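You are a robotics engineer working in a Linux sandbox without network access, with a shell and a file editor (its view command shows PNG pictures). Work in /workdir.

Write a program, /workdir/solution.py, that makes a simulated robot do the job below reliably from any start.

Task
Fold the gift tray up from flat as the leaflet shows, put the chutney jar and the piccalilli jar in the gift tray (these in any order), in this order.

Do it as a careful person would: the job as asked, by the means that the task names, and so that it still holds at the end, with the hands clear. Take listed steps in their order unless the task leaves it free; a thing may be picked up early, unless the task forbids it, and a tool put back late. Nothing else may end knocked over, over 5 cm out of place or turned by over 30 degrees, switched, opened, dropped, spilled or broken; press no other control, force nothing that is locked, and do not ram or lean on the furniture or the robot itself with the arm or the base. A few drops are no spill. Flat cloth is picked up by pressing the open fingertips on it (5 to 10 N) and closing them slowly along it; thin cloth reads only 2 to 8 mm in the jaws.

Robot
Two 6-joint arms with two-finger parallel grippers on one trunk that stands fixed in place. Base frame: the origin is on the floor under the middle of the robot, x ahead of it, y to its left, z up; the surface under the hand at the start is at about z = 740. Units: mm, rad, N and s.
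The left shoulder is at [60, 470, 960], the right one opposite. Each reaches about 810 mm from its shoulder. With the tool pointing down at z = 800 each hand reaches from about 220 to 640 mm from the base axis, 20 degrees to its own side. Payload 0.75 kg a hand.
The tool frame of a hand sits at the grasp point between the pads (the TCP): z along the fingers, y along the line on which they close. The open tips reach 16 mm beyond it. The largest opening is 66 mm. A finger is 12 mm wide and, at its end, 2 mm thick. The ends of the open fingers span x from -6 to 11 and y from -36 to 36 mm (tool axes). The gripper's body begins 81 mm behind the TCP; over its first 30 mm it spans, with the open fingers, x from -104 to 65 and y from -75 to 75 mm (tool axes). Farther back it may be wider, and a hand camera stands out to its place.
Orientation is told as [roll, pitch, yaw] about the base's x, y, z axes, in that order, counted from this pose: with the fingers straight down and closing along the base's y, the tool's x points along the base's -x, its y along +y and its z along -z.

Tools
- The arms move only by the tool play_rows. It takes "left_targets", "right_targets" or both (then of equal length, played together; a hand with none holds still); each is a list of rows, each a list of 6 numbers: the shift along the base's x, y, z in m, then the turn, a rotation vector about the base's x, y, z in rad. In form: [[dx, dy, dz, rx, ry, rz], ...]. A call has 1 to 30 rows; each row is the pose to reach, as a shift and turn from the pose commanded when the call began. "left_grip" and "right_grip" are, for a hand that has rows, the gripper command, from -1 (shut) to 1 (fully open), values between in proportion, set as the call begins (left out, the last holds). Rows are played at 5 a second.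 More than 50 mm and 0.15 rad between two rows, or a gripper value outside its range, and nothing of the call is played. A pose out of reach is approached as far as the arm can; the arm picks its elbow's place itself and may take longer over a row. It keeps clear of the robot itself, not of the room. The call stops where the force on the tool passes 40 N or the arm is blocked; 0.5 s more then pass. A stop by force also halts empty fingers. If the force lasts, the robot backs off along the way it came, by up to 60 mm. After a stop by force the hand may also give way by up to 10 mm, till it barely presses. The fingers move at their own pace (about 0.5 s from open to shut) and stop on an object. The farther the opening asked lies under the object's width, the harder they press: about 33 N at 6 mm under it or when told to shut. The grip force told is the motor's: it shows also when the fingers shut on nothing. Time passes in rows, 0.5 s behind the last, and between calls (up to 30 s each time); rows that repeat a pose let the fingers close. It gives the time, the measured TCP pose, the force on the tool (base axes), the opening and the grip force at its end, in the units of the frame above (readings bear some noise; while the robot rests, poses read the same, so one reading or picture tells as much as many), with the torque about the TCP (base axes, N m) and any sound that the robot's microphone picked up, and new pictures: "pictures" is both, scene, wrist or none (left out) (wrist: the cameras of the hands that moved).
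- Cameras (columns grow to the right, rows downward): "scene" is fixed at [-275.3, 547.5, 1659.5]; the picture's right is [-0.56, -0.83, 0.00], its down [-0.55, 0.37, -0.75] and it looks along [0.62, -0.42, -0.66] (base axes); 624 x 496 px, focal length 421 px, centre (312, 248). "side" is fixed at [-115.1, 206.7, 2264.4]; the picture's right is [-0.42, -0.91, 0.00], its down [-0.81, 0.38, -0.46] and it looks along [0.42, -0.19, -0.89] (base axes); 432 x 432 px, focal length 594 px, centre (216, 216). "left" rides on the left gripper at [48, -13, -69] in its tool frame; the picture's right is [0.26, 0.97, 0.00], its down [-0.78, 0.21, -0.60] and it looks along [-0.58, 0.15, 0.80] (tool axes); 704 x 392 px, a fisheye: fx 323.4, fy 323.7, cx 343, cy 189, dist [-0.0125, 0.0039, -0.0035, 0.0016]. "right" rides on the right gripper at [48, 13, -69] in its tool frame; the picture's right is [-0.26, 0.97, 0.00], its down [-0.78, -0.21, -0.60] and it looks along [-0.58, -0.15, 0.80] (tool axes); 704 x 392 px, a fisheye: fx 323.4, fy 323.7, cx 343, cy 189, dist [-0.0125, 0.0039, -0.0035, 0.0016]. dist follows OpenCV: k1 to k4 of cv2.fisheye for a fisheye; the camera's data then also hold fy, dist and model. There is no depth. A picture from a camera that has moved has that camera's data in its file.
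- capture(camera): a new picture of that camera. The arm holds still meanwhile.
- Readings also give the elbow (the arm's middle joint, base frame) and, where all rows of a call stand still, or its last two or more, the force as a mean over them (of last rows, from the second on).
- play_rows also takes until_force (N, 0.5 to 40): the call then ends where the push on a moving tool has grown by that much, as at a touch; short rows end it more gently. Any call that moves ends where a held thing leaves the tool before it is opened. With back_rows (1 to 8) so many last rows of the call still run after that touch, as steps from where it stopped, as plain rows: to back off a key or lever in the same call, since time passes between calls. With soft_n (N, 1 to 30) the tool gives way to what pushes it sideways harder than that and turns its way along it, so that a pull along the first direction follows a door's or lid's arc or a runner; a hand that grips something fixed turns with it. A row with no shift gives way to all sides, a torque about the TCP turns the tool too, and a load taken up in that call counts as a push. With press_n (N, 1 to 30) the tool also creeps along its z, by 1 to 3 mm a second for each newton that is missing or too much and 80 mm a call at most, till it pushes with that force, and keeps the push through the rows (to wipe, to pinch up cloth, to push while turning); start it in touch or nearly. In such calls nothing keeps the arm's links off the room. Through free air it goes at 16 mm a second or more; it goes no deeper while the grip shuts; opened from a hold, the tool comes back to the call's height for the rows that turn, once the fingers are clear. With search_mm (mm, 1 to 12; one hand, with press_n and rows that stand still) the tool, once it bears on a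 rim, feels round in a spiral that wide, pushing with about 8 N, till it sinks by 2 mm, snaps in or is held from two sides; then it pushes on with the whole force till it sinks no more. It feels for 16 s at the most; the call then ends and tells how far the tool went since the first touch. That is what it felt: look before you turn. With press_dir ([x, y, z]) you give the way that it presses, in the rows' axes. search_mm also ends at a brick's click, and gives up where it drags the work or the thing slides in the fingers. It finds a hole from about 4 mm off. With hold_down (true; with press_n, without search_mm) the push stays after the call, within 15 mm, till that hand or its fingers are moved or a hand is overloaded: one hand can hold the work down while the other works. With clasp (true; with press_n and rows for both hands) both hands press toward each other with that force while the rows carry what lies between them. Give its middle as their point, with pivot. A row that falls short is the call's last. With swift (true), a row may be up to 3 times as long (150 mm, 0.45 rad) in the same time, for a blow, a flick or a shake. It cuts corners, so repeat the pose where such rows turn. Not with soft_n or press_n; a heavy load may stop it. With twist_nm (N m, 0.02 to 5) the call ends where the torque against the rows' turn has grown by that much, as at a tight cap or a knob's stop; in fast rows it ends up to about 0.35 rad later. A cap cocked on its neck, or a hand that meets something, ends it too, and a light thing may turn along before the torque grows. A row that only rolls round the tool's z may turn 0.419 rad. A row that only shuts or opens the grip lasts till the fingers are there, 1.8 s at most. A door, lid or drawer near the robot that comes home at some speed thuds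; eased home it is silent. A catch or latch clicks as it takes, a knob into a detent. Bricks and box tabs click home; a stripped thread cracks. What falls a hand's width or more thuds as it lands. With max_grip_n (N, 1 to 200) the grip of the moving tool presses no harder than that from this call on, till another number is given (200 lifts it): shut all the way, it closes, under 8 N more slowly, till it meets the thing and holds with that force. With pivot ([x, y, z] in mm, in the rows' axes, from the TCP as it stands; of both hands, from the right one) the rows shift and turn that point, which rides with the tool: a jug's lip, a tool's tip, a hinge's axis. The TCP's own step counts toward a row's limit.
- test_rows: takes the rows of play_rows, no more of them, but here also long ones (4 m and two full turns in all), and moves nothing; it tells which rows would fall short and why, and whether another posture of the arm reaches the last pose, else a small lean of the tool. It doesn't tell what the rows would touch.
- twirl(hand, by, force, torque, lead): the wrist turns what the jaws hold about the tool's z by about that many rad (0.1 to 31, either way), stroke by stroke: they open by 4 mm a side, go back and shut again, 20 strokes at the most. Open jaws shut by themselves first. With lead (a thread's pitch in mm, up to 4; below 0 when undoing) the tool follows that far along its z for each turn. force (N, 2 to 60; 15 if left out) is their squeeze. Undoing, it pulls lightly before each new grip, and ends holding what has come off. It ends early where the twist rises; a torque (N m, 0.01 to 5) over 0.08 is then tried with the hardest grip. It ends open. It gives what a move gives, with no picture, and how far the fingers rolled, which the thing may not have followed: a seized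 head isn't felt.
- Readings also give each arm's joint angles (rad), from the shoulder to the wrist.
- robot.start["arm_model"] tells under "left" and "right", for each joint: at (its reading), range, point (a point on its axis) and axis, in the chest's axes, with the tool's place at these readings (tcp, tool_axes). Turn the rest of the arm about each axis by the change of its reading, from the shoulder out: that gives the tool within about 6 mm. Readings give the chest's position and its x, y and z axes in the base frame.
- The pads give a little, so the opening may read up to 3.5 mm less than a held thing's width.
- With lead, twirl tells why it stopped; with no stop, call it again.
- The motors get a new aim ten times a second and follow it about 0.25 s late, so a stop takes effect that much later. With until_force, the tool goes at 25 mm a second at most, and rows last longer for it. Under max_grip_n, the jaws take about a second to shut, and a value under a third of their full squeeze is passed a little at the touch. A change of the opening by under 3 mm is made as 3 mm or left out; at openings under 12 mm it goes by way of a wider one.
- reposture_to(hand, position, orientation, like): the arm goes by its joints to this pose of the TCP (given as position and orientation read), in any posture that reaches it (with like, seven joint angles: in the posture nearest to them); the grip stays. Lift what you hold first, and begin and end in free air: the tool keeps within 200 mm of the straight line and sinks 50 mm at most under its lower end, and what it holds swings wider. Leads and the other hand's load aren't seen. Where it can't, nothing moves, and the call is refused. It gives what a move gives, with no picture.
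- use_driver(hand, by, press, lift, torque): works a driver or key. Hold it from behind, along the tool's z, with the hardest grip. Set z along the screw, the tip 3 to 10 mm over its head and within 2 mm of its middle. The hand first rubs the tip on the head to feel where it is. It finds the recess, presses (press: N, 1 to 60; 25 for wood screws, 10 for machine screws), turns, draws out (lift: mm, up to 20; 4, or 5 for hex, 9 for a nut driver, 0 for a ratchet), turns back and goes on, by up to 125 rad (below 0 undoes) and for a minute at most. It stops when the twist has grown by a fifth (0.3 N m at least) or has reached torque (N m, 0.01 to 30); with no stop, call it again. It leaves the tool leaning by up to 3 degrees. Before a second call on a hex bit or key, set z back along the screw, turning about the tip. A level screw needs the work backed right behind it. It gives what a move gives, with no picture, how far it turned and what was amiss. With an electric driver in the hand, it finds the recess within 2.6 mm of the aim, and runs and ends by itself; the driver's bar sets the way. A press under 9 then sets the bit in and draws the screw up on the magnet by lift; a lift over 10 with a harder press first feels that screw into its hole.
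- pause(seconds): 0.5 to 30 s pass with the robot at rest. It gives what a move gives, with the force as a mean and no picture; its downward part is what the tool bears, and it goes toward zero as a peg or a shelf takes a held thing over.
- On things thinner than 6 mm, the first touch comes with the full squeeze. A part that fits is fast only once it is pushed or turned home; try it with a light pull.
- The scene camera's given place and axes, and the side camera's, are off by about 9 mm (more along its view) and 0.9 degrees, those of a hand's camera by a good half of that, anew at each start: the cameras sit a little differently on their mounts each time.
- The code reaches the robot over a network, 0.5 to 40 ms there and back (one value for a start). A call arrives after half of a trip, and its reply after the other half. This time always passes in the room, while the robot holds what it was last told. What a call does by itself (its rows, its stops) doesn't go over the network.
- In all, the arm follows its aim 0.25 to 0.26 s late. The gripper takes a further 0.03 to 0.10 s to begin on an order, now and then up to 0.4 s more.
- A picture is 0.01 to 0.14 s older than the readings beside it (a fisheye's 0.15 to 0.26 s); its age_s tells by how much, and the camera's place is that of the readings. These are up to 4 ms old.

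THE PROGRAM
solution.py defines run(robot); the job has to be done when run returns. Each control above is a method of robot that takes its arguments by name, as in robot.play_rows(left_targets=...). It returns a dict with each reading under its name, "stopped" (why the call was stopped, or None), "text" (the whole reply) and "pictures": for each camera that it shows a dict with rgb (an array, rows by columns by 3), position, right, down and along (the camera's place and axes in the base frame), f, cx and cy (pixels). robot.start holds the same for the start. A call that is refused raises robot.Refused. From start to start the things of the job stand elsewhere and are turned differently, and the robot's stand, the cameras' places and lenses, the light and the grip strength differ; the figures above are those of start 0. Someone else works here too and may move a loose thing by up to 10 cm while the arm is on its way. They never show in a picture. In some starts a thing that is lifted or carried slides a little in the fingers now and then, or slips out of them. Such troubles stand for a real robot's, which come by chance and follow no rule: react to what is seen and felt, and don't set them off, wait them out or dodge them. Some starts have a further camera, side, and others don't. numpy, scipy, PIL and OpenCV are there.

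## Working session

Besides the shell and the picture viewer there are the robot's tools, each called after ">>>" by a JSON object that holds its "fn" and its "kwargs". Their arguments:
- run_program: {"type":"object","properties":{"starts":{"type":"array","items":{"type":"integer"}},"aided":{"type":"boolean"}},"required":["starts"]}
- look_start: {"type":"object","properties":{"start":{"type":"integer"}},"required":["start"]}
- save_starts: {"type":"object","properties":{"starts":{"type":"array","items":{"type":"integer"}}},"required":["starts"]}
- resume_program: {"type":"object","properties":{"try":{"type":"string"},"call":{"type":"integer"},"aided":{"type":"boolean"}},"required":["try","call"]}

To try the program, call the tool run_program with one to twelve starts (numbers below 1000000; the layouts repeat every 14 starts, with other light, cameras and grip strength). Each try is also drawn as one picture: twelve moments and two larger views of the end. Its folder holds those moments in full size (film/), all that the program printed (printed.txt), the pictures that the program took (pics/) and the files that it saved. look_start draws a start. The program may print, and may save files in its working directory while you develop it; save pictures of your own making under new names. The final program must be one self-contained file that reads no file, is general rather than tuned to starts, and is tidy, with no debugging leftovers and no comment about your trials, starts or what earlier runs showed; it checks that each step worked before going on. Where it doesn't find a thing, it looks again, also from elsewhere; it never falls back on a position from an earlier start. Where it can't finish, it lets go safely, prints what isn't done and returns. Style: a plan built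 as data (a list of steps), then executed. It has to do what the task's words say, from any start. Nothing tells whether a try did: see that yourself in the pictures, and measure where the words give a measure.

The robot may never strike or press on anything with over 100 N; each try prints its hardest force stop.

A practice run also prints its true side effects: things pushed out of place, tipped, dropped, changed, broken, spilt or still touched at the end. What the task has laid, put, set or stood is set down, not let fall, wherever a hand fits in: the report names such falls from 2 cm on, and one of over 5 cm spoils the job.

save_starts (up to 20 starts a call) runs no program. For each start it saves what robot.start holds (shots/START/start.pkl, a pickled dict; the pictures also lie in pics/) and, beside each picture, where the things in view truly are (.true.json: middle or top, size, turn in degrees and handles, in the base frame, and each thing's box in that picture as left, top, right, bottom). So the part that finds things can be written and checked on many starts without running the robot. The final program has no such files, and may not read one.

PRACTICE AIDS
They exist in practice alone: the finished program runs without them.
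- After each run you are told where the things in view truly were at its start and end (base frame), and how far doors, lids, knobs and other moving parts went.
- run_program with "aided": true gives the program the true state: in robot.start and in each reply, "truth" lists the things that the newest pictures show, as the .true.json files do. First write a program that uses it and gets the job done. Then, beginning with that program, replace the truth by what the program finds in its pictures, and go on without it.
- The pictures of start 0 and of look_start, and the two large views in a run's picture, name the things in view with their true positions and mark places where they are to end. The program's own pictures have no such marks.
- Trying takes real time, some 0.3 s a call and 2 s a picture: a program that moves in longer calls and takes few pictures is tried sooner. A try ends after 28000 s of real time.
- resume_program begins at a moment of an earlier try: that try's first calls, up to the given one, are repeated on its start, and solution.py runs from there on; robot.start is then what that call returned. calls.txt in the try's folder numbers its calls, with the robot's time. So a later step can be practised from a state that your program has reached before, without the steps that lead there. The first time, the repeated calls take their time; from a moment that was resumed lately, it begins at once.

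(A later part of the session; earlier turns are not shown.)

```bash
cd /workdir && ls && ls runs | tail -20
```

```text
__pycache__
exp
pics
runs
shots
solution.py
src
start0
tools
view
011_start11
011_start5
012_start11
012_start3
012_start4
013_start11
013_start3
014_start11
014_start3
014_start6
015_start11
016_start11
016_start6
017_start11
017_start20
017_start25
017_start6
018_start11
018_start20
018_start6
```

```bash
cd /workdir && for s in 11 6 20; do echo == $s; grep '^down\|lifted\|!!' runs/018_start$s/out.txt | head -40; done; cat exp/d2.py
```

```text
== 11
  !! stop 15 stopped in row 2 (left hand): the force on the tool passed its limit at 40 N (the readings are from after the stop); the commanded pose is now the measured one
down [113.5  -0.4   3.5] [-19.6  -0.9   2.6] drag [113.9   0.2   3.3] [-2.2  6.2  3.1] push 17 [113.5   0.6   3.5] F [ 14.  -19.9  20.5] lift [100.2   2.   21.4]
   T 16 lifted [408.7 -29.5] 18 z741 tilt0 
  !! stop 28 stopped in row 2 (left hand): the force on the tool passed its limit at 40 N (the readings are from after the stop); the commanded pose is now the measured one
down [112.1   2.9   3.4] [-18.    0.9   3.2] drag [120.1   6.6   3.2] [-0.   7.1  3.6] push 23 [119.9   6.7   3.3] F [ 12.9 -14.   16. ] lift [114.3  12.   21.8]
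   T 29 lifted [415.8 -33.5] 20 z741 tilt0 W-=3
down [112.2   0.4   3.3] [-18.9   3.5   3.2] drag [112.2   0.4   3.3] [1.5 6.5 3.5] push 23 [108.5   8.3   3.4] F [  8.  -11.3  12.4] lift [88.   2.8 31.2]
   T 42 lifted [418.9 -48.4] 19 z743 tilt2 W-=66 W+=2
  !! stop 43 stopped in row 4 (right hand): the held thing left the tool; the commanded pose is now the measured one
  !! stop 53 stopped in row 3 (right hand): the force on the tool passed its limit at 40 N (the readings are from after the stop); the commanded pose is now the measured one
down [112.6   0.8   2.2] [-21.8  -1.8   3.2] drag [112.9  -2.6   2.1] [-15.4 -10.1   3.1] push 7 [111.2 -12.7   2. ] F [17.   2.1 13.2] lift [101.1 -13.3  18.9]
   T 54 lifted [425.8 -39.4] 18 z741 tilt0 W-=31
  !! stop 63 stopped in row 3 (right hand): the force on the tool passed its limit at 40 N (the readings are from after the stop); the commanded pose is now the measured one
down [113.9  -1.3   1.8] [-22.4  -2.8   3.4] drag [113.1  -8.7   2.2] [-16.6  -9.9   3.5] push 7 [111.9 -16.6   2.1] F [18.2  1.4 16. ] lift [105.  -18.7  14.9]
   T 64 lifted [430.8 -40.3] 17 z741 tilt0 W-=31
  !! stop 73 stopped in row 1 (right hand): the force on the tool passed its limit at 40 N (the readings are from after the stop); the commanded pose is now the measured one
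down [112.6   1.4   2. ] [-18.4  -0.6   3.4] drag [112.5  -1.4   2.1] [-13.1  -9.    3.7] push 7 [108.7  -4.6   2.2] F [18.2  4.6 14.4] lift [99.1 -5.3 15.7]
   T 74 lifted [433.8 -38.3] 17 z741 tilt0 W-=31 W+=2
== 6
down [113.4  -0.8   1.7] [-20.7   1.2   2.2] drag [113.1  -0.7   1.7] [-11.4  10.2   2.3] push 7 [111.5  -0.    1.4] F [21.  -5.8 20.8] lift [88.3 -0.7 42.1]
   T 14 lifted [387.  -59.4] 157 z741 tilt0 
down [113.2   0.1   1.5] [-19.2  -0.1   2.2] drag [112.8   0.4   1.4] [-10.8   8.9   2.2] push 7 [111.8   0.8   1.5] F [23.5 -6.3 22.4] lift [87.8 -0.1 42.5]
   T 24 lifted [391.  -58.3] 157 z741 tilt0 
down [112.5   0.4   1.6] [-19.4   0.1   2.2] drag [112.2   0.5   1.7] [-10.7   9.    2.1] push 7 [110.6   1.6   1.5] F [22.5 -6.8 21.7] lift [86.2  0.4 41.7]
   T 34 lifted [393.  -58.3] 157 z741 tilt0 
down [113.   -1.3   3.6] [-19.9  -0.2   2.2] drag [116.1  -3.4   3.5] [ 0.1 -6.   2.4] push 23 [115.9 -11.8   3.4] F [8.  5.3 6.4] lift [100.  -12.3  39.8]
   T 49 lifted [394.8 -48.2] 156 z741 tilt0 W-=44
== 20
down [113.6   0.2   1.1] [-20.1   0.6   0.4] drag [113.1   0.2   1.2] [-11.6   8.7   0.7] push 7 [111.8   0.8   1.2] F [15.4 -4.8 10. ] lift [88.1  0.3 42.4]
   T 14 lifted [387.2 -61.9] 157 z741 tilt0 
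down [113.1   0.2   1.3] [-20.1  -0.    0.5] drag [112.4   1.    1.3] [-11.8   8.    0.8] push 7 [112.1   1.    1.2] F [27.  -6.7 26.3] lift [87.4  0.9 42.1]
   T 24 lifted [391.2 -61.9] 156 z741 tilt0 
down [113.3   0.9   0.9] [-20.2  -0.8   0.4] drag [113.    0.8   0.9] [-11.9   8.3   0.6] push 7 [112.4   1.    0.9] F [27.4 -6.8 27. ] lift [87.5  1.  42. ]
   T 34 lifted [394.3 -62.9] 156 z741 tilt0 
down [112.8  -0.5   1.6] [-20.6  -1.2   1.1] drag [123.8  -5.7   1.6] [-0.5 -6.   1.3] push 23 [124.  -10.5   1.6] F [7.2 6.4 4.5] lift [81.3  2.3 39.3]
   T 49 lifted [399.1 -45.8] 156 z741 tilt0 
down [111.1   1.3   1.8] [-20.1  -0.8   1.2] drag [124.   -4.8   1.6] [-1.  -5.6  1.3] push 23 [124.8 -10.8   1.6] F [6.1 6.5 5.7] lift [83.   1.5 37.9]
   T 62 lifted [406.  -37.8] 155 z741 tilt0 
down [112.8  -0.    1.9] [-20.3  -0.2   1.1] drag [120.8  -3.8   2. ] [-1.  -4.8  1.5] push 23 [121.1  -4.4   1.8] F [10.2 15.9 12. ] lift [103.7  -9.3  38.7]
   T 75 lifted [411.  -35.7] 152 z741 tilt0 W-=45
def station(job, hand, axis):
    k = min((axis, axis + 180), key=lambda k: abs(wrap(heading(job.card) + k - 90 * SIDE[hand])))
    return job.card @ pose((0, 0, 0), Rz(k)), (1 if k < 180 else -1)
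def worker(F, hand, x, z, tilt, y=0, opening=66):
    s = SIDE[hand]
    return F @ fingertip_at((x, -s * y, z), Ry(tilt) @ Rz(-90 * s), s, opening)
def holder(F, hand, x, y, z, lean):
    return worker(F, hand, x + min(z - 4, 0) * 0.4, z, -lean, y, 0)
def polar(c, r, a): return c + r * np.cos(np.radians(a)), 1 + r * np.sin(np.radians(a))
def park(job, **kw):
    job.rig.travel({h: pose((390, 150 * s, 900), Rz(-70 * s) @ Ry(-20)) for h, s in SIDE.items()}, grip=dict.fromkeys(HANDS, 66), pictures='wrist')
def tip(job, F, h, sd=0): return carry(inverse(F) @ job.rig.now(h), vec(-3, sd * job.rig.opening(h) / 2, -16))
def catch(job, hand, kind):
    rig, other, s = job.rig, OTHER[hand], SIDE[hand]
    axis, hinge, edge, tilt, hx, lean, force, rise = (90, 56, 108, 58, -20, 25, 13, 20) if kind == 'wall' else (0, 85.7, 193, 52, 20, 18, 9, 40)
    F, sign = station(job, hand, axis)
    hold = lambda z, dx=0: holder(F, hand, hx + dx, 0, z, lean)
    T = lambda x, z: worker(F, hand, x, z, tilt)
    rig.travel({hand: T(edge + 10, 75), other: hold(75)}, grip={other: 0, hand: 66})
    for attempt in range(3):
        rig.travel({hand: [T(edge + 6, 30), T(edge + 6, 10)], other: [hold(30), hold(14)]}, pictures='wrist')
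        sync(job, hand); F, sign = station(job, hand, axis)
        rig.move({other: [hold(4), hold(-8)], hand: [T(edge + 5, 4), T(edge + 5, -1)]}, pace=4, rest=0); line = 'down %s %s' % (tip(job, F, hand, s), tip(job, F, other))
        rig.move({other: [hold(-8, 22)]}, pace=8, rest=0); line += ' drag %s %s' % (tip(job, F, hand, s), tip(job, F, other))
        x0 = tip(job, F, hand, s)[0]
        for push in (7, 12, 17, 23):
            rig.move({hand: [T(x0 - push, -1)]}, rest=0); f = F[:3, :3].T @ rig.reply[hand + '_contact_force']
            if f[0] > force: break
        line += ' push %d %s F %s' % (push, tip(job, F, hand, s), f)
        rig.move({hand: [T(x0 - push - dx, z) for dx, z in ((0, 6), (2, rise * .7), (5, rise))]}, grip={hand: 14}, pace=25, rest=1); line += ' lift %s' % tip(job, F, hand, s)
        say(line); peek(job, 'lifted')
        rig.move({hand: [T(x0 + 10, rise + 20), T(x0 + 15, rise + 30)], other: [hold(-8, 15), hold(-2, 10), hold(40, 10)]}, pace=15); rig.grip(hand, 66, pictures='wrist')
        sync(job, hand, 'released'); F, sign = station(job, hand, axis)
        if job.angles[kind, sign] > 8: break
    rig.move({other: [hold(80)], hand: [T(edge + 17, 80)]})
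def hold_and_look(job, hand, axis, hx, hy, lean, spot):
    rig, other = job.rig, OTHER[hand]; F, sign = station(job, hand, axis)
    rig.travel({other: holder(F, hand, hx, hy, 75, lean), hand: worker(F, hand, *spot)}, grip={other: 0, hand: 66})
    rig.move({other: [holder(F, hand, hx, hy, 14, lean)]}, rest=0)
    rig.move({other: [holder(F, hand, hx, hy, z, lean) for z in (4, -8)]}, pace=5, pictures='wrist')
    sync(job, hand, 'held'); say('   holder', tip(job, F, other))
    return station(job, hand, axis)
def release(job, hand):
    rig = job.rig; rig.move({hand: [shifted(rig.now(hand), 0, 0, z) for z in (0, 15, 75)]}, pace=20)
def overbend(job, hand, dwell):
    rig = job.rig
    F, sign = hold_and_look(job, hand, 90, 3, -32, 15, (128, 45, 48, 32))
    path = lambda points: [worker(F, hand, *polar(56, r, a), 48, 32, 34) for r, a in points]
    rig.move({hand: path([(68, 15), (66, 3.5)])}, grip={hand: 34}, pace=12, rest=0)
    rig.move({hand: path([(44, 6)] + [(42, a) for a in (15, 30, 50, 70, 90, 110, 130, 145)])}, pace=10, rest=2)
    tell(job, 'over', hand, F, SIDE[hand]); peek(job, 'overbent')
    for t in dwell: rig.wait(t)
    peek(job, 'dwelt'); say('   holder', tip(job, F, OTHER[hand]))
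    rig.move({hand: path([(44, 110), (50, 85), (65, 65), (110, 60)])}, pace=15); release(job, OTHER[hand]); peek(job, 'free')
def carry_tray(job, goal):
    rig = job.rig; hand = 'left' if job.card[1, 3] > -20 else 'right'; s = SIDE[hand]
    F, side = station(job, hand, 90)
    G = lambda z: worker(F, hand, 56, z, 0, opening=0)
    rig.travel({hand: G(85)}, grip={hand: 40}, pictures='wrist'); sync(job, hand); F, side = station(job, hand, 90)
    rig.move({hand: [G(65), G(25)]}, pace=15); say('grip', rig.grip(hand, 0, rest=3)); peek(job, 'gripped')
    grip = inverse(F) @ rig.aim(hand); end = on_table(*goal, 180)
    rig.move({hand: [shifted(p @ grip, 0, 0, 3) for p in straight(F, end, 8)] + [end @ grip]}, pace=15, rest=2); peek(job, 'carried')
    rig.grip(hand, 30, rest=1); rig.move({hand: [shifted(rig.aim(hand), 0, 0, 60)]}); park(job); sync(job, hand, 'set down')
def ears(job, hand):
    rig = job.rig
    F, e = hold_and_look(job, hand, 0, -25, 0, 18, (150, 75, 35))
    for sy in (1, -1):
        W = lambda x, y, z: worker(F, hand, x, z, 35, y=sy * y, opening=0)
        arc = lambda a, r=42: W(83.4 + r * np.cos(np.radians(a)), 56 - r * np.sin(np.radians(a)), 25)
        rig.travel({hand: [W(118, 86, 70), W(118, 86, 25)]}, grip={hand: 0})
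        stop = rig.move({hand: [arc(a) for a in (-20, 0, 20, 40, 60, 80, 100, 120, 135, 152)]}, pace=15, rest=2); tell(job, 'ear', hand, F); peek(job, 'swept')
        rig.move({hand: [arc(a) for a in (120, 90, 60)] + [W(115, 20, 70)]}, pace=20); peek(job, 'ear free')
    release(job, OTHER[hand])
def raise_end(job, hand):
    rig = job.rig
    F, e = hold_and_look(job, hand, 0, -5, 0, 18, (215, 60, 42))
    T = lambda x, z: worker(F, hand, x, z, 42)
    rig.move({hand: [T(215, 10), T(180, 10)]}, pace=15, rest=0)
    rig.move({hand: [T(*polar(85.7, r, a)) for r, a in ((85, 15), (75, 30), (62, 45), (52, 60), (44, 75), (42, 88))]}, pace=10, rest=3, pictures='wrist'); tell(job, 'end up', hand, F, SIDE[hand]); peek(job, 'end up')
    rig.move({hand: [T(125, 35), T(175, 35), T(225, 40)]}, pace=20, pictures='wrist'); sync(job, hand, 'end free')
def roll_end(job, hand):
    rig, other = job.rig, OTHER[hand]; F, e = station(job, hand, 0)
    T = lambda x, z, t, w=44: worker(F, hand, x, z, t, opening=w)
    rig.travel({hand: T(215, 25, 48)}, grip={hand: 44})
    rig.move({hand: [T(150, 27, 50), T(110, 36, 52)]}, pace=12, rest=0); peek(job, 'roll 1')
    rig.move({hand: [T(88, 36, 52), T(86, 36, 35)]}, pace=6, rest=1, pictures='wrist'); tell(job, 'roll', hand, F, SIDE[hand]); peek(job, 'roll 2')
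    release(job, other); rig.travel({other: pose((390, 150 * SIDE[other], 860), Rz(-85 * SIDE[other]) @ Ry(-30))}, grip={other: 66}, pictures='wrist'); peek(job, 'holder off')
    rig.move({hand: [T(88, 36, 18), T(89, 34, 0)]}, pace=6, rest=1); peek(job, 'roll 3')
    for w, z in ((34, 25), (22, 16), (10, 14)):
        rig.move({hand: [T(89, z, 0, w)]}, grip={hand: w}, pace=6, rest=1); tell(job, 'close', hand, F, SIDE[hand]); peek(job, 'w %d' % w)
    rig.grip(hand, 0, rest=4); tell(job, 'pinch', hand, F, SIDE[hand]); say(rig.reply['text'][:300]); peek(job, 'pinched')
    rig.grip(hand, 30, rest=2); rig.move({hand: [shifted(rig.aim(hand), 0, 0, 70)]}); park(job); sync(job, hand, 'rolled')
```

```bash
cd /workdir && cat src/a_math.py src/b_vision.py
```

```text
import cv2
import numpy as np
from scipy.ndimage import map_coordinates
from scipy.optimize import least_squares
from scipy.spatial.transform import Rotation

# ----------------------------------------------------------------------------
# Poses. Lengths are in mm. A pose is a 4 x 4 matrix. The "hand frame" sits at
# the TCP: y is the line on which the jaws close, z points back along the
# fingers, and it equals the base axes when the orientation reads [0, 0, 0].
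# ----------------------------------------------------------------------------

HANDS = ("left", "right")
SIDE = {"left": 1, "right": -1}
OTHER = {"left": "right", "right": "left"}
TABLE = 740.0


def vec(*numbers):
    return np.array(numbers, float)


def unit(v):
    return v / (np.linalg.norm(v, axis=-1, keepdims=True) + 1e-12)


def turn(rotvec):
    return cv2.Rodrigues(np.array(rotvec, float))[0]


def rotvec(matrix):
    return Rotation.from_matrix(matrix).as_rotvec()


def about_x(degrees):
    return turn([np.radians(degrees), 0, 0])


def about_y(degrees):
    return turn([0, np.radians(degrees), 0])


def about_z(degrees):
    return turn([0, 0, np.radians(degrees)])


def pose(position=(0, 0, 0), rotation=np.eye(3)):
    matrix = np.eye(4)
    matrix[:3, :3] = rotation
    matrix[:3, 3] = position
    return matrix


def inverse(matrix):
    return pose(-matrix[:3, :3].T @ matrix[:3, 3], matrix[:3, :3].T)


def carry(matrix, points):
    return np.asarray(points, float) @ matrix[:3, :3].T + matrix[:3, 3]


def nudge(six):
    return pose(six[:3], turn(six[3:6]))


def unnudge(matrix):
    return np.concatenate([matrix[:3, 3], rotvec(matrix[:3, :3])])


def shifted(matrix, *shift):
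    return pose(matrix[:3, 3] + shift, matrix[:3, :3])


def heading(matrix):
    return np.degrees(np.arctan2(matrix[1, 0], matrix[0, 0]))


def wrap(degrees, period=360.0):
    return (degrees + period / 2) % period - period / 2


def read_pose(reply, hand):
    rotation = Rotation.from_euler("xyz", reply[hand + "_orientation"]).as_matrix()
    return pose(reply[hand + "_position"], rotation)


# ----------------------------------------------------------------------------
# Pictures
# ----------------------------------------------------------------------------


class View:
    """A picture with its lens, and its pose as the robot gives it."""

    def __init__(self, picture):
        self.rgb = np.asarray(picture["rgb"]).astype(np.float32)
        self.red = self.rgb[..., 0]
        self.pale = (self.rgb[..., 1] + 1) / (self.red + 2)  # low on the red card
        self.focal = vec(picture["f"], picture.get("fy", picture["f"]))
        self.centre = vec(picture["cx"], picture["cy"])
        self.dist = picture["dist"] if picture.get("model") == "fisheye" else None
        axes = np.array([picture[k] for k in ("right", "down", "along")], float).T
        self.pose = pose(picture["position"], Rotation.from_matrix(axes).as_matrix())
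        self.usable = np.ones(self.red.shape, np.uint8)

    def _bent(self, angle):
        k, a = self.dist, angle * angle
        return angle * (1 + a * (k[0] + a * (k[1] + a * (k[2] + a * k[3]))))

    def project(self, points):
        """Pixels of points given in the camera's axes."""
        if self.dist is None:
            depth = np.maximum(points[..., 2:], 1.0)
            return self.centre + self.focal * points[..., :2] / depth
        radius = np.hypot(points[..., 0], points[..., 1]) + 1e-9
        angle = np.minimum(np.arctan2(radius, points[..., 2]), 1.5)
        return self.centre + self.focal * points[..., :2] * (self._bent(angle) / radius)[..., None]

    def rays(self, pixels):
        """Unit directions, in the camera's axes, of pixels."""
        flat = (np.asarray(pixels, float) - self.centre) / self.focal
        if self.dist is None:
            return unit(np.concatenate([flat, np.ones_like(flat[..., :1])], -1))
        radius = np.linalg.norm(flat, axis=-1, keepdims=True) + 1e-9
        angle = radius.copy()
        for _ in range(4):
            angle += radius - self._bent(angle)
        return np.concatenate([flat / radius * np.sin(angle), np.cos(angle)], -1)

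    @staticmethod
    def sample(image, pixels, order=1):
        return map_coordinates(image, [pixels[..., 1], pixels[..., 0]], order=order, cval=0)

    def cover(self, points, margin):
        """Marks the convex body with these corners (camera's axes) as hiding the scene."""
        steps = np.linspace(0, 1, 5)[:, None, None, None]
        dense = (points[:, None] * steps + points[None] * (1 - steps)).reshape(-1, 3)
        dense = dense[dense[:, 2] > 5]
        if len(dense) > 2:
            hull = cv2.convexHull(np.clip(self.project(dense), -3000, 3000).astype(np.int32))
            cv2.fillConvexPoly(self.usable, hull, 0)
            cv2.polylines(self.usable, [hull], True, 0, 2 * margin)


def find_steps(view, image, pixels, normals, reach, accept):
    """Looks along each normal for the best step up in `image`.

    accept(inner, outer) gets the pixels on both sides of each candidate.
    Returns the places of the steps, and which of them were found.
    """
    offsets = np.arange(-reach - 3, reach + 3.01, 0.5)
    line = pixels[:, None] + normals[:, None] * offsets[None, :, None]
    values = view.sample(image, line)
    rise = values[:, 8:-4] - values[:, 4:-8]
    rise = rise * accept(line[:, 2:-10], line[:, 10:-2])
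    best = np.argmax(rise * (1 - 0.4 * np.abs(offsets[6:-6]) / reach), axis=1)
    rows = np.arange(len(pixels))
    window = values[rows[:, None], best[:, None] + np.arange(3, 10)]
    slope = np.maximum(np.diff(window, axis=1), 0) ** 2 + 1e-12
    place = offsets[best + 6] + slope @ np.linspace(-1.25, 1.25, 6) / slope.sum(1)
    return pixels + normals * place[:, None], rise[rows, best] > 0


def fit_edges(predict, values, prior, spread, found, normals, scale):
    """Robust least squares: moves the predicted pixels onto the found edges."""
    values = values.copy()
    for _ in range(4):
        here = predict(values)
        miss = ((here - found) * normals).sum(1)
        slopes = np.stack([((predict(values + 1e-3 * step) - here) * normals).sum(1) * 1e3
                           for step in np.diag(spread)], 1)
        weight = 1 / (1 + (miss / scale) ** 2) / (2 * scale) ** 2
        normal = slopes.T @ (slopes * weight[:, None]) + np.eye(len(values))
        values -= spread * np.linalg.solve(normal, slopes.T @ (miss * weight) + (values - prior) / spread)
    miss = ((predict(values) - found) * normals).sum(1)
    return values, miss, np.linalg.inv(normal) * np.outer(spread, spread)


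# ----------------------------------------------------------------------------
# The gripper, in the hand frame. A finger's y counts from its pad outward.
# ----------------------------------------------------------------------------

TIP_NEAR, TIP_FAR = vec(-7.9, 0, -16), vec(1.8, 0, -16)
FINGER_EDGES = [(vec(-7.9, 1.95, -16), vec(-17.6, 22.4, 31.7), 12),
                (TIP_NEAR, TIP_FAR, 6),
                (TIP_FAR, vec(19, 4.7, 31.7), 12)]
FINGER_BLADE = np.array([TIP_NEAR, TIP_FAR, (-7.9, 2, -16), (1.8, 2, -16),
                         (-19, 5, 38), (-19, 25, 38), (27, 7, 55), (27, 28, 55)], float)
FINGER_HEEL = np.array([(x, y, z) for y in (5.5, 28)
                        for x, z in ((-19, 34), (-29, 42), (-31, 50), (-26, 58), (27, 58))], float)


def on_finger(points, side, opening):
    return (points + vec(0, opening / 2, 0)) * vec(1, side, 1)


def calibrate_mount(view, mount, opening):
    """The pose of a hand camera in the hand frame, from its view of the open fingers."""
    points, along, inside = [], [], []
    for side in (1, -1):
        for start, end, count in FINGER_EDGES:
            for share in np.linspace(0.15, 0.8, count):
                points.append(on_finger(start + share * (end - start), side, opening))
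                along.append(unit(end - start) * vec(1, side, 1))
                inside.append(on_finger(vec(-1, 5, 5), side, opening))
    points, along, inside = np.array(points), np.array(along), np.array(inside)

    def seen(values, what):
        return view.project(carry(inverse(mount @ nudge(values)), what))

    def dark_to_bright(inner, outer):
        low, high = view.sample(view.red, inner), view.sample(view.red, outer)
        return (low < 110) & (high > low + 45)

    values, spread = np.zeros(6), vec(7, 7, 7, 0.006, 0.006, 0.006)
    for reach in (45, 30, 16, 8, 4, 3):
        pixels = seen(values, points)
        normals = unit(seen(values, points + along) - pixels)[:, ::-1] * vec(1, -1)
        normals *= np.sign(((pixels - seen(values, inside)) * normals).sum(1))[:, None]
        found, good = find_steps(view, view.red, pixels, normals, reach, dark_to_bright)
        if good.sum() < 30:
            return None
        values, miss, _ = fit_edges(lambda v: seen(v, points[good]), values, np.zeros(6), spread,
                                    found[good], normals[good], max(0.3, reach / 6))
    return mount @ nudge(values) if (np.abs(miss) < 0.7).sum() >= 50 else None


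# ----------------------------------------------------------------------------
# The card. Its frame: origin on the table under the middle of the floor, x
# along the long walls, z up. A panel is named by its kind and by the signs of
# the end (x) and the side (y) where it lies.
# ----------------------------------------------------------------------------

CARD = 2.0
WALL_HINGE, WALL_EDGE, EAR_HINGE = 56.0, 108.0, 83.4
END_HINGE, TOP_HINGE, FLAP_HINGE, FLAP_EDGE = 85.7, 137.8, 142.5, 193.1


def build_panels():
    """name: (parent, point on the crease, its axis, outline when flat)."""
    def across(*half):
        return list(half) + [(x, -y) for x, y in reversed(half)]

    panels = {"floor": (None, None, None, np.array(across((-END_HINGE, WALL_HINGE), (END_HINGE, WALL_HINGE))))}
    for s in (1, -1):
        wall = [(-EAR_HINGE, WALL_HINGE), (-EAR_HINGE, WALL_EDGE), (EAR_HINGE, WALL_EDGE), (EAR_HINGE, WALL_HINGE)]
        panels["wall", s] = ("floor", vec(0, s * WALL_HINGE, 1), vec(s, 0, 0), np.array(wall) * (1, s))
    for e in (1, -1):
        axis = vec(0, -e, 0)
        ear = [(EAR_HINGE, 58.7), (EAR_HINGE, 106.5), (110.4, 104.8), (135.3, 90.7), (135.3, 62), (132, 58.7)]
        for s in (1, -1):
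            panels["ear", e, s] = (("wall", s), vec(e * EAR_HINGE, 0, 1), axis, np.array(ear) * (e, s))
        parent = "floor"
        for kind, near, far in (("end", (END_HINGE, 57.1), (TOP_HINGE, 57.1)),
                                ("top", (TOP_HINGE, 53.9), (FLAP_HINGE, 53.7)),
                                ("flap", (FLAP_HINGE, 53.7), (FLAP_EDGE, 50.9))):
            panels[kind, e] = (parent, vec(e * near[0], 0, 1), axis, np.array(across(near, far)) * (e, 1))
            parent = (kind, e)
    return panels


PANELS = build_panels()
NAMES = list(PANELS)
CREASES = NAMES[1:]
FLAT = dict.fromkeys(CREASES, 0.0)
SLOTS = [np.array([(79.7, 18.3), (79.7, 41.4), (82.9, 41.4), (82.9, 18.3)]) * (e, s)
         for e in (1, -1) for s in (1, -1)]


def outline_sides(outline):
    """Start, end and outward normal of each side of a convex outline."""
    ends = np.roll(outline, -1, 0)
    normals = unit(ends - outline)[:, ::-1] * (1, -1)
    return outline, ends, normals * np.sign(((outline - outline.mean(0)) * normals).sum(1))[:, None]


def build_edge_points():
    """Points along all edges: panel, place when flat, outward normal, whether on a slot."""
    rows = []
    shapes = [(i, PANELS[name][3], 1) for i, name in enumerate(NAMES)] + [(0, slot, -1) for slot in SLOTS]
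    for index, outline, sign in shapes:
        for start, end, normal in zip(*outline_sides(outline)):
            count = int(np.linalg.norm(end - start) / 5.5)
            for share in (np.arange(count) + 1) / (count + 1):
                x, y = start + share * (end - start)
                if not (abs(x) > FLAP_EDGE - 0.1 and 17 < abs(y) < 43):  # not on the tabs
                    rows.append((index, x, y, 1, *(sign * normal), 0, sign < 0))
    rows = np.array(rows, float)
    return rows[:, 0].astype(int), rows[:, 1:4], rows[:, 4:7], rows[:, 7] > 0


EDGE_PANEL, EDGE_POINT, EDGE_NORMAL, EDGE_IN_SLOT = build_edge_points()
PANEL_SIDES = [outline_sides(PANELS[name][3]) for name in NAMES]


def panel_poses(angles):
    """Where each panel goes from its flat place, for crease angles in degrees."""
    poses = {"floor": np.eye(4)}
    for name in CREASES:
        parent, point, axis, _ = PANELS[name]
        rotation = turn(axis * np.radians(angles[name]))
        poses[name] = poses[parent] @ pose(point - rotation @ point, rotation)
    return poses


def ray_hits(poses, rays):
    """Distance along each ray (from the origin) to each panel; inf where it misses."""
    depths = np.full((len(rays), len(NAMES)), np.inf)
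    for index, (starts, _, normals) in enumerate(PANEL_SIDES):
        back = inverse(poses[index])
        origin, way = back[:3, 3], rays @ back[:3, :3].T
        depth = (1 - origin[2]) / (way[:, 2] + 1e-12)
        spot = origin[:2] + way[:, :2] * depth[:, None]
        inside = (spot @ normals.T < (starts * normals).sum(1) + 0.01).all(1) & (depth > 0)
        depths[inside, index] = depth[inside]
    return depths


class Fit:
    """The card as matched to one picture: its pose and crease angles, and how well they match."""

    def __init__(self, view, card, angles, free, place_spread, reaches):
        """free: {crease: spread in degrees}; place_spread: 3 in mm, 3 in degrees (card axes)."""
        self.view, self.first, self.given, self.free = view, card, dict(angles), list(free)
        prior = np.concatenate([np.zeros(6), [angles[name] for name in free]])
        spread = np.concatenate([place_spread[:3], np.radians(place_spread[3:]), list(free.values())])
        values, covariance = prior.copy(), np.diag(spread ** 2)
        self.count, self.share = 0, 0.0
        for reach in reaches:
            panels, points, pixels, normals = self._outline(values, reach)
            found, good = find_steps(view, view.pale, pixels, normals, reach, self._card_to_ground)
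            if good.sum() < 12:
                self.count, self.share = 0, 0.0
                break
            values, miss, covariance = fit_edges(
                lambda v: view.project(self._placed(self._poses(v), panels[good], points[good])),
                values, prior, spread, found[good], normals[good], max(0.4, reach / 5))
            self.count = int((np.abs(miss) < 1.2).sum())
            self.share = self.count / len(pixels)
            self.shown = pixels, found[good][np.abs(miss) < 1.2]
        self.card, self.angles = self._state(values)
        self.covariance = covariance[:6, :6]
        self.place_doubt = float(np.sqrt(np.trace(covariance[:3, :3])))
        self.doubt = dict(zip(self.free, np.sqrt(np.diag(covariance)[6:])))

    def _state(self, values):
        return self.first @ nudge(values), {**self.given, **dict(zip(self.free, values[6:]))}

    def _poses(self, values):
        card, angles = self._state(values)
        return inverse(self.view.pose) @ card @ np.array(list(panel_poses(angles).values()))

    @staticmethod
    def _placed(poses, panels, points):
        return np.einsum("nij,nj->ni", poses[panels, :3, :3], points) + poses[panels, :3, 3]

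    def _card_to_ground(self, inner, outer):
        view = self.view
        return ((view.sample(view.pale, inner) < 0.46) & (view.sample(view.pale, outer) > 0.55)
                & (view.sample(view.red, inner) > 45) & (view.sample(view.red, outer) > 75)
                & (view.sample(view.usable, outer, 0) > 0))

    def _outline(self, values, reach):
        """The edge points that should show against the ground, with their pixels and normals."""
        view, poses, panels = self.view, self._poses(values), EDGE_PANEL
        middle = self._placed(poses, panels, EDGE_POINT)
        facing = -np.sign((poses[panels, :3, 2] * middle).sum(1))
        points = EDGE_POINT + facing[:, None] * vec(0, 0, 0.45 * CARD)
        placed = self._placed(poses, panels, points)
        pixels = view.project(placed)
        along = view.project(self._placed(poses, panels, points + np.cross(EDGE_NORMAL, (0, 0, 1)))) - pixels
        outward = view.project(self._placed(poses, panels, points + EDGE_NORMAL)) - pixels
        normals = unit(along)[:, ::-1] * (1, -1)
        width = (outward * normals).sum(1)
        normals *= np.sign(width)[:, None]
        beyond = ray_hits(poses, view.rays(view.project(middle) + 2.5 * normals))
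        beyond[EDGE_IN_SLOT, 0] = np.inf
        within = ray_hits(poses, view.rays(view.project(middle) - 2.0 * normals))
        keep = np.isinf(beyond).all(1) & np.isfinite(within).any(1) & (placed[:, 2] > 10)
        keep &= ~EDGE_IN_SLOT | ((np.abs(width) > 0.9) & (reach <= 6))
        for shift in (-3, 3):
            probe = pixels + shift * normals
            keep &= (view.sample(view.usable, probe, 0) > 0) & (view.sample(view.red, probe) > 45)
        return panels[keep], points[keep], pixels[keep], normals[keep]



def on_table(x, y, degrees):
    return pose((x, y, TABLE), about_z(degrees))


def laid_flat(card):
    return on_table(card[0, 3], card[1, 3], heading(card))


def search_blank(views):
    """Where the flat blank best matches the red seen on the table: its pose and the match (0 to 1)."""
    cell, corner = 5.0, vec(-100, -600)
    grid = np.stack(np.meshgrid(np.arange(220), np.arange(240)), -1) * cell + corner
    grid = np.concatenate([grid, np.full_like(grid[..., :1], TABLE)], -1)
    votes = np.zeros(grid.shape[:2], np.float32)
    for view in views:
        placed = carry(inverse(view.pose), grid)
        pixels = view.project(placed)
        known = (view.sample(view.usable, pixels, 0) > 0) & (view.sample(view.red, pixels) > 70)
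        known &= placed[..., 2] > 0.3 * np.linalg.norm(placed, axis=-1)
        votes += known * np.where(view.sample(view.pale, pixels) < 0.46, 1, -1)
    votes = np.clip(votes, -1, 1)
    best = (0.0, None)
    for degrees in range(0, 180, 3):
        shape = np.zeros((101, 101), np.uint8)
        for _, _, _, outline in PANELS.values():
            cv2.fillConvexPoly(shape, np.rint(outline @ about_z(degrees)[:2, :2].T / cell + 50).astype(np.int32), 1)
        rim = cv2.dilate(shape, np.ones((17, 17))) - shape
        template = (shape / shape.sum() - rim / rim.sum()).astype(np.float32) / 2
        _, match, _, spot = cv2.minMaxLoc(cv2.matchTemplate(votes, template, cv2.TM_CCORR))
        if match > best[0]:
            best = (match, on_table(*((vec(*spot) + 50) * cell + corner), degrees))
    return best[1], best[0]
```

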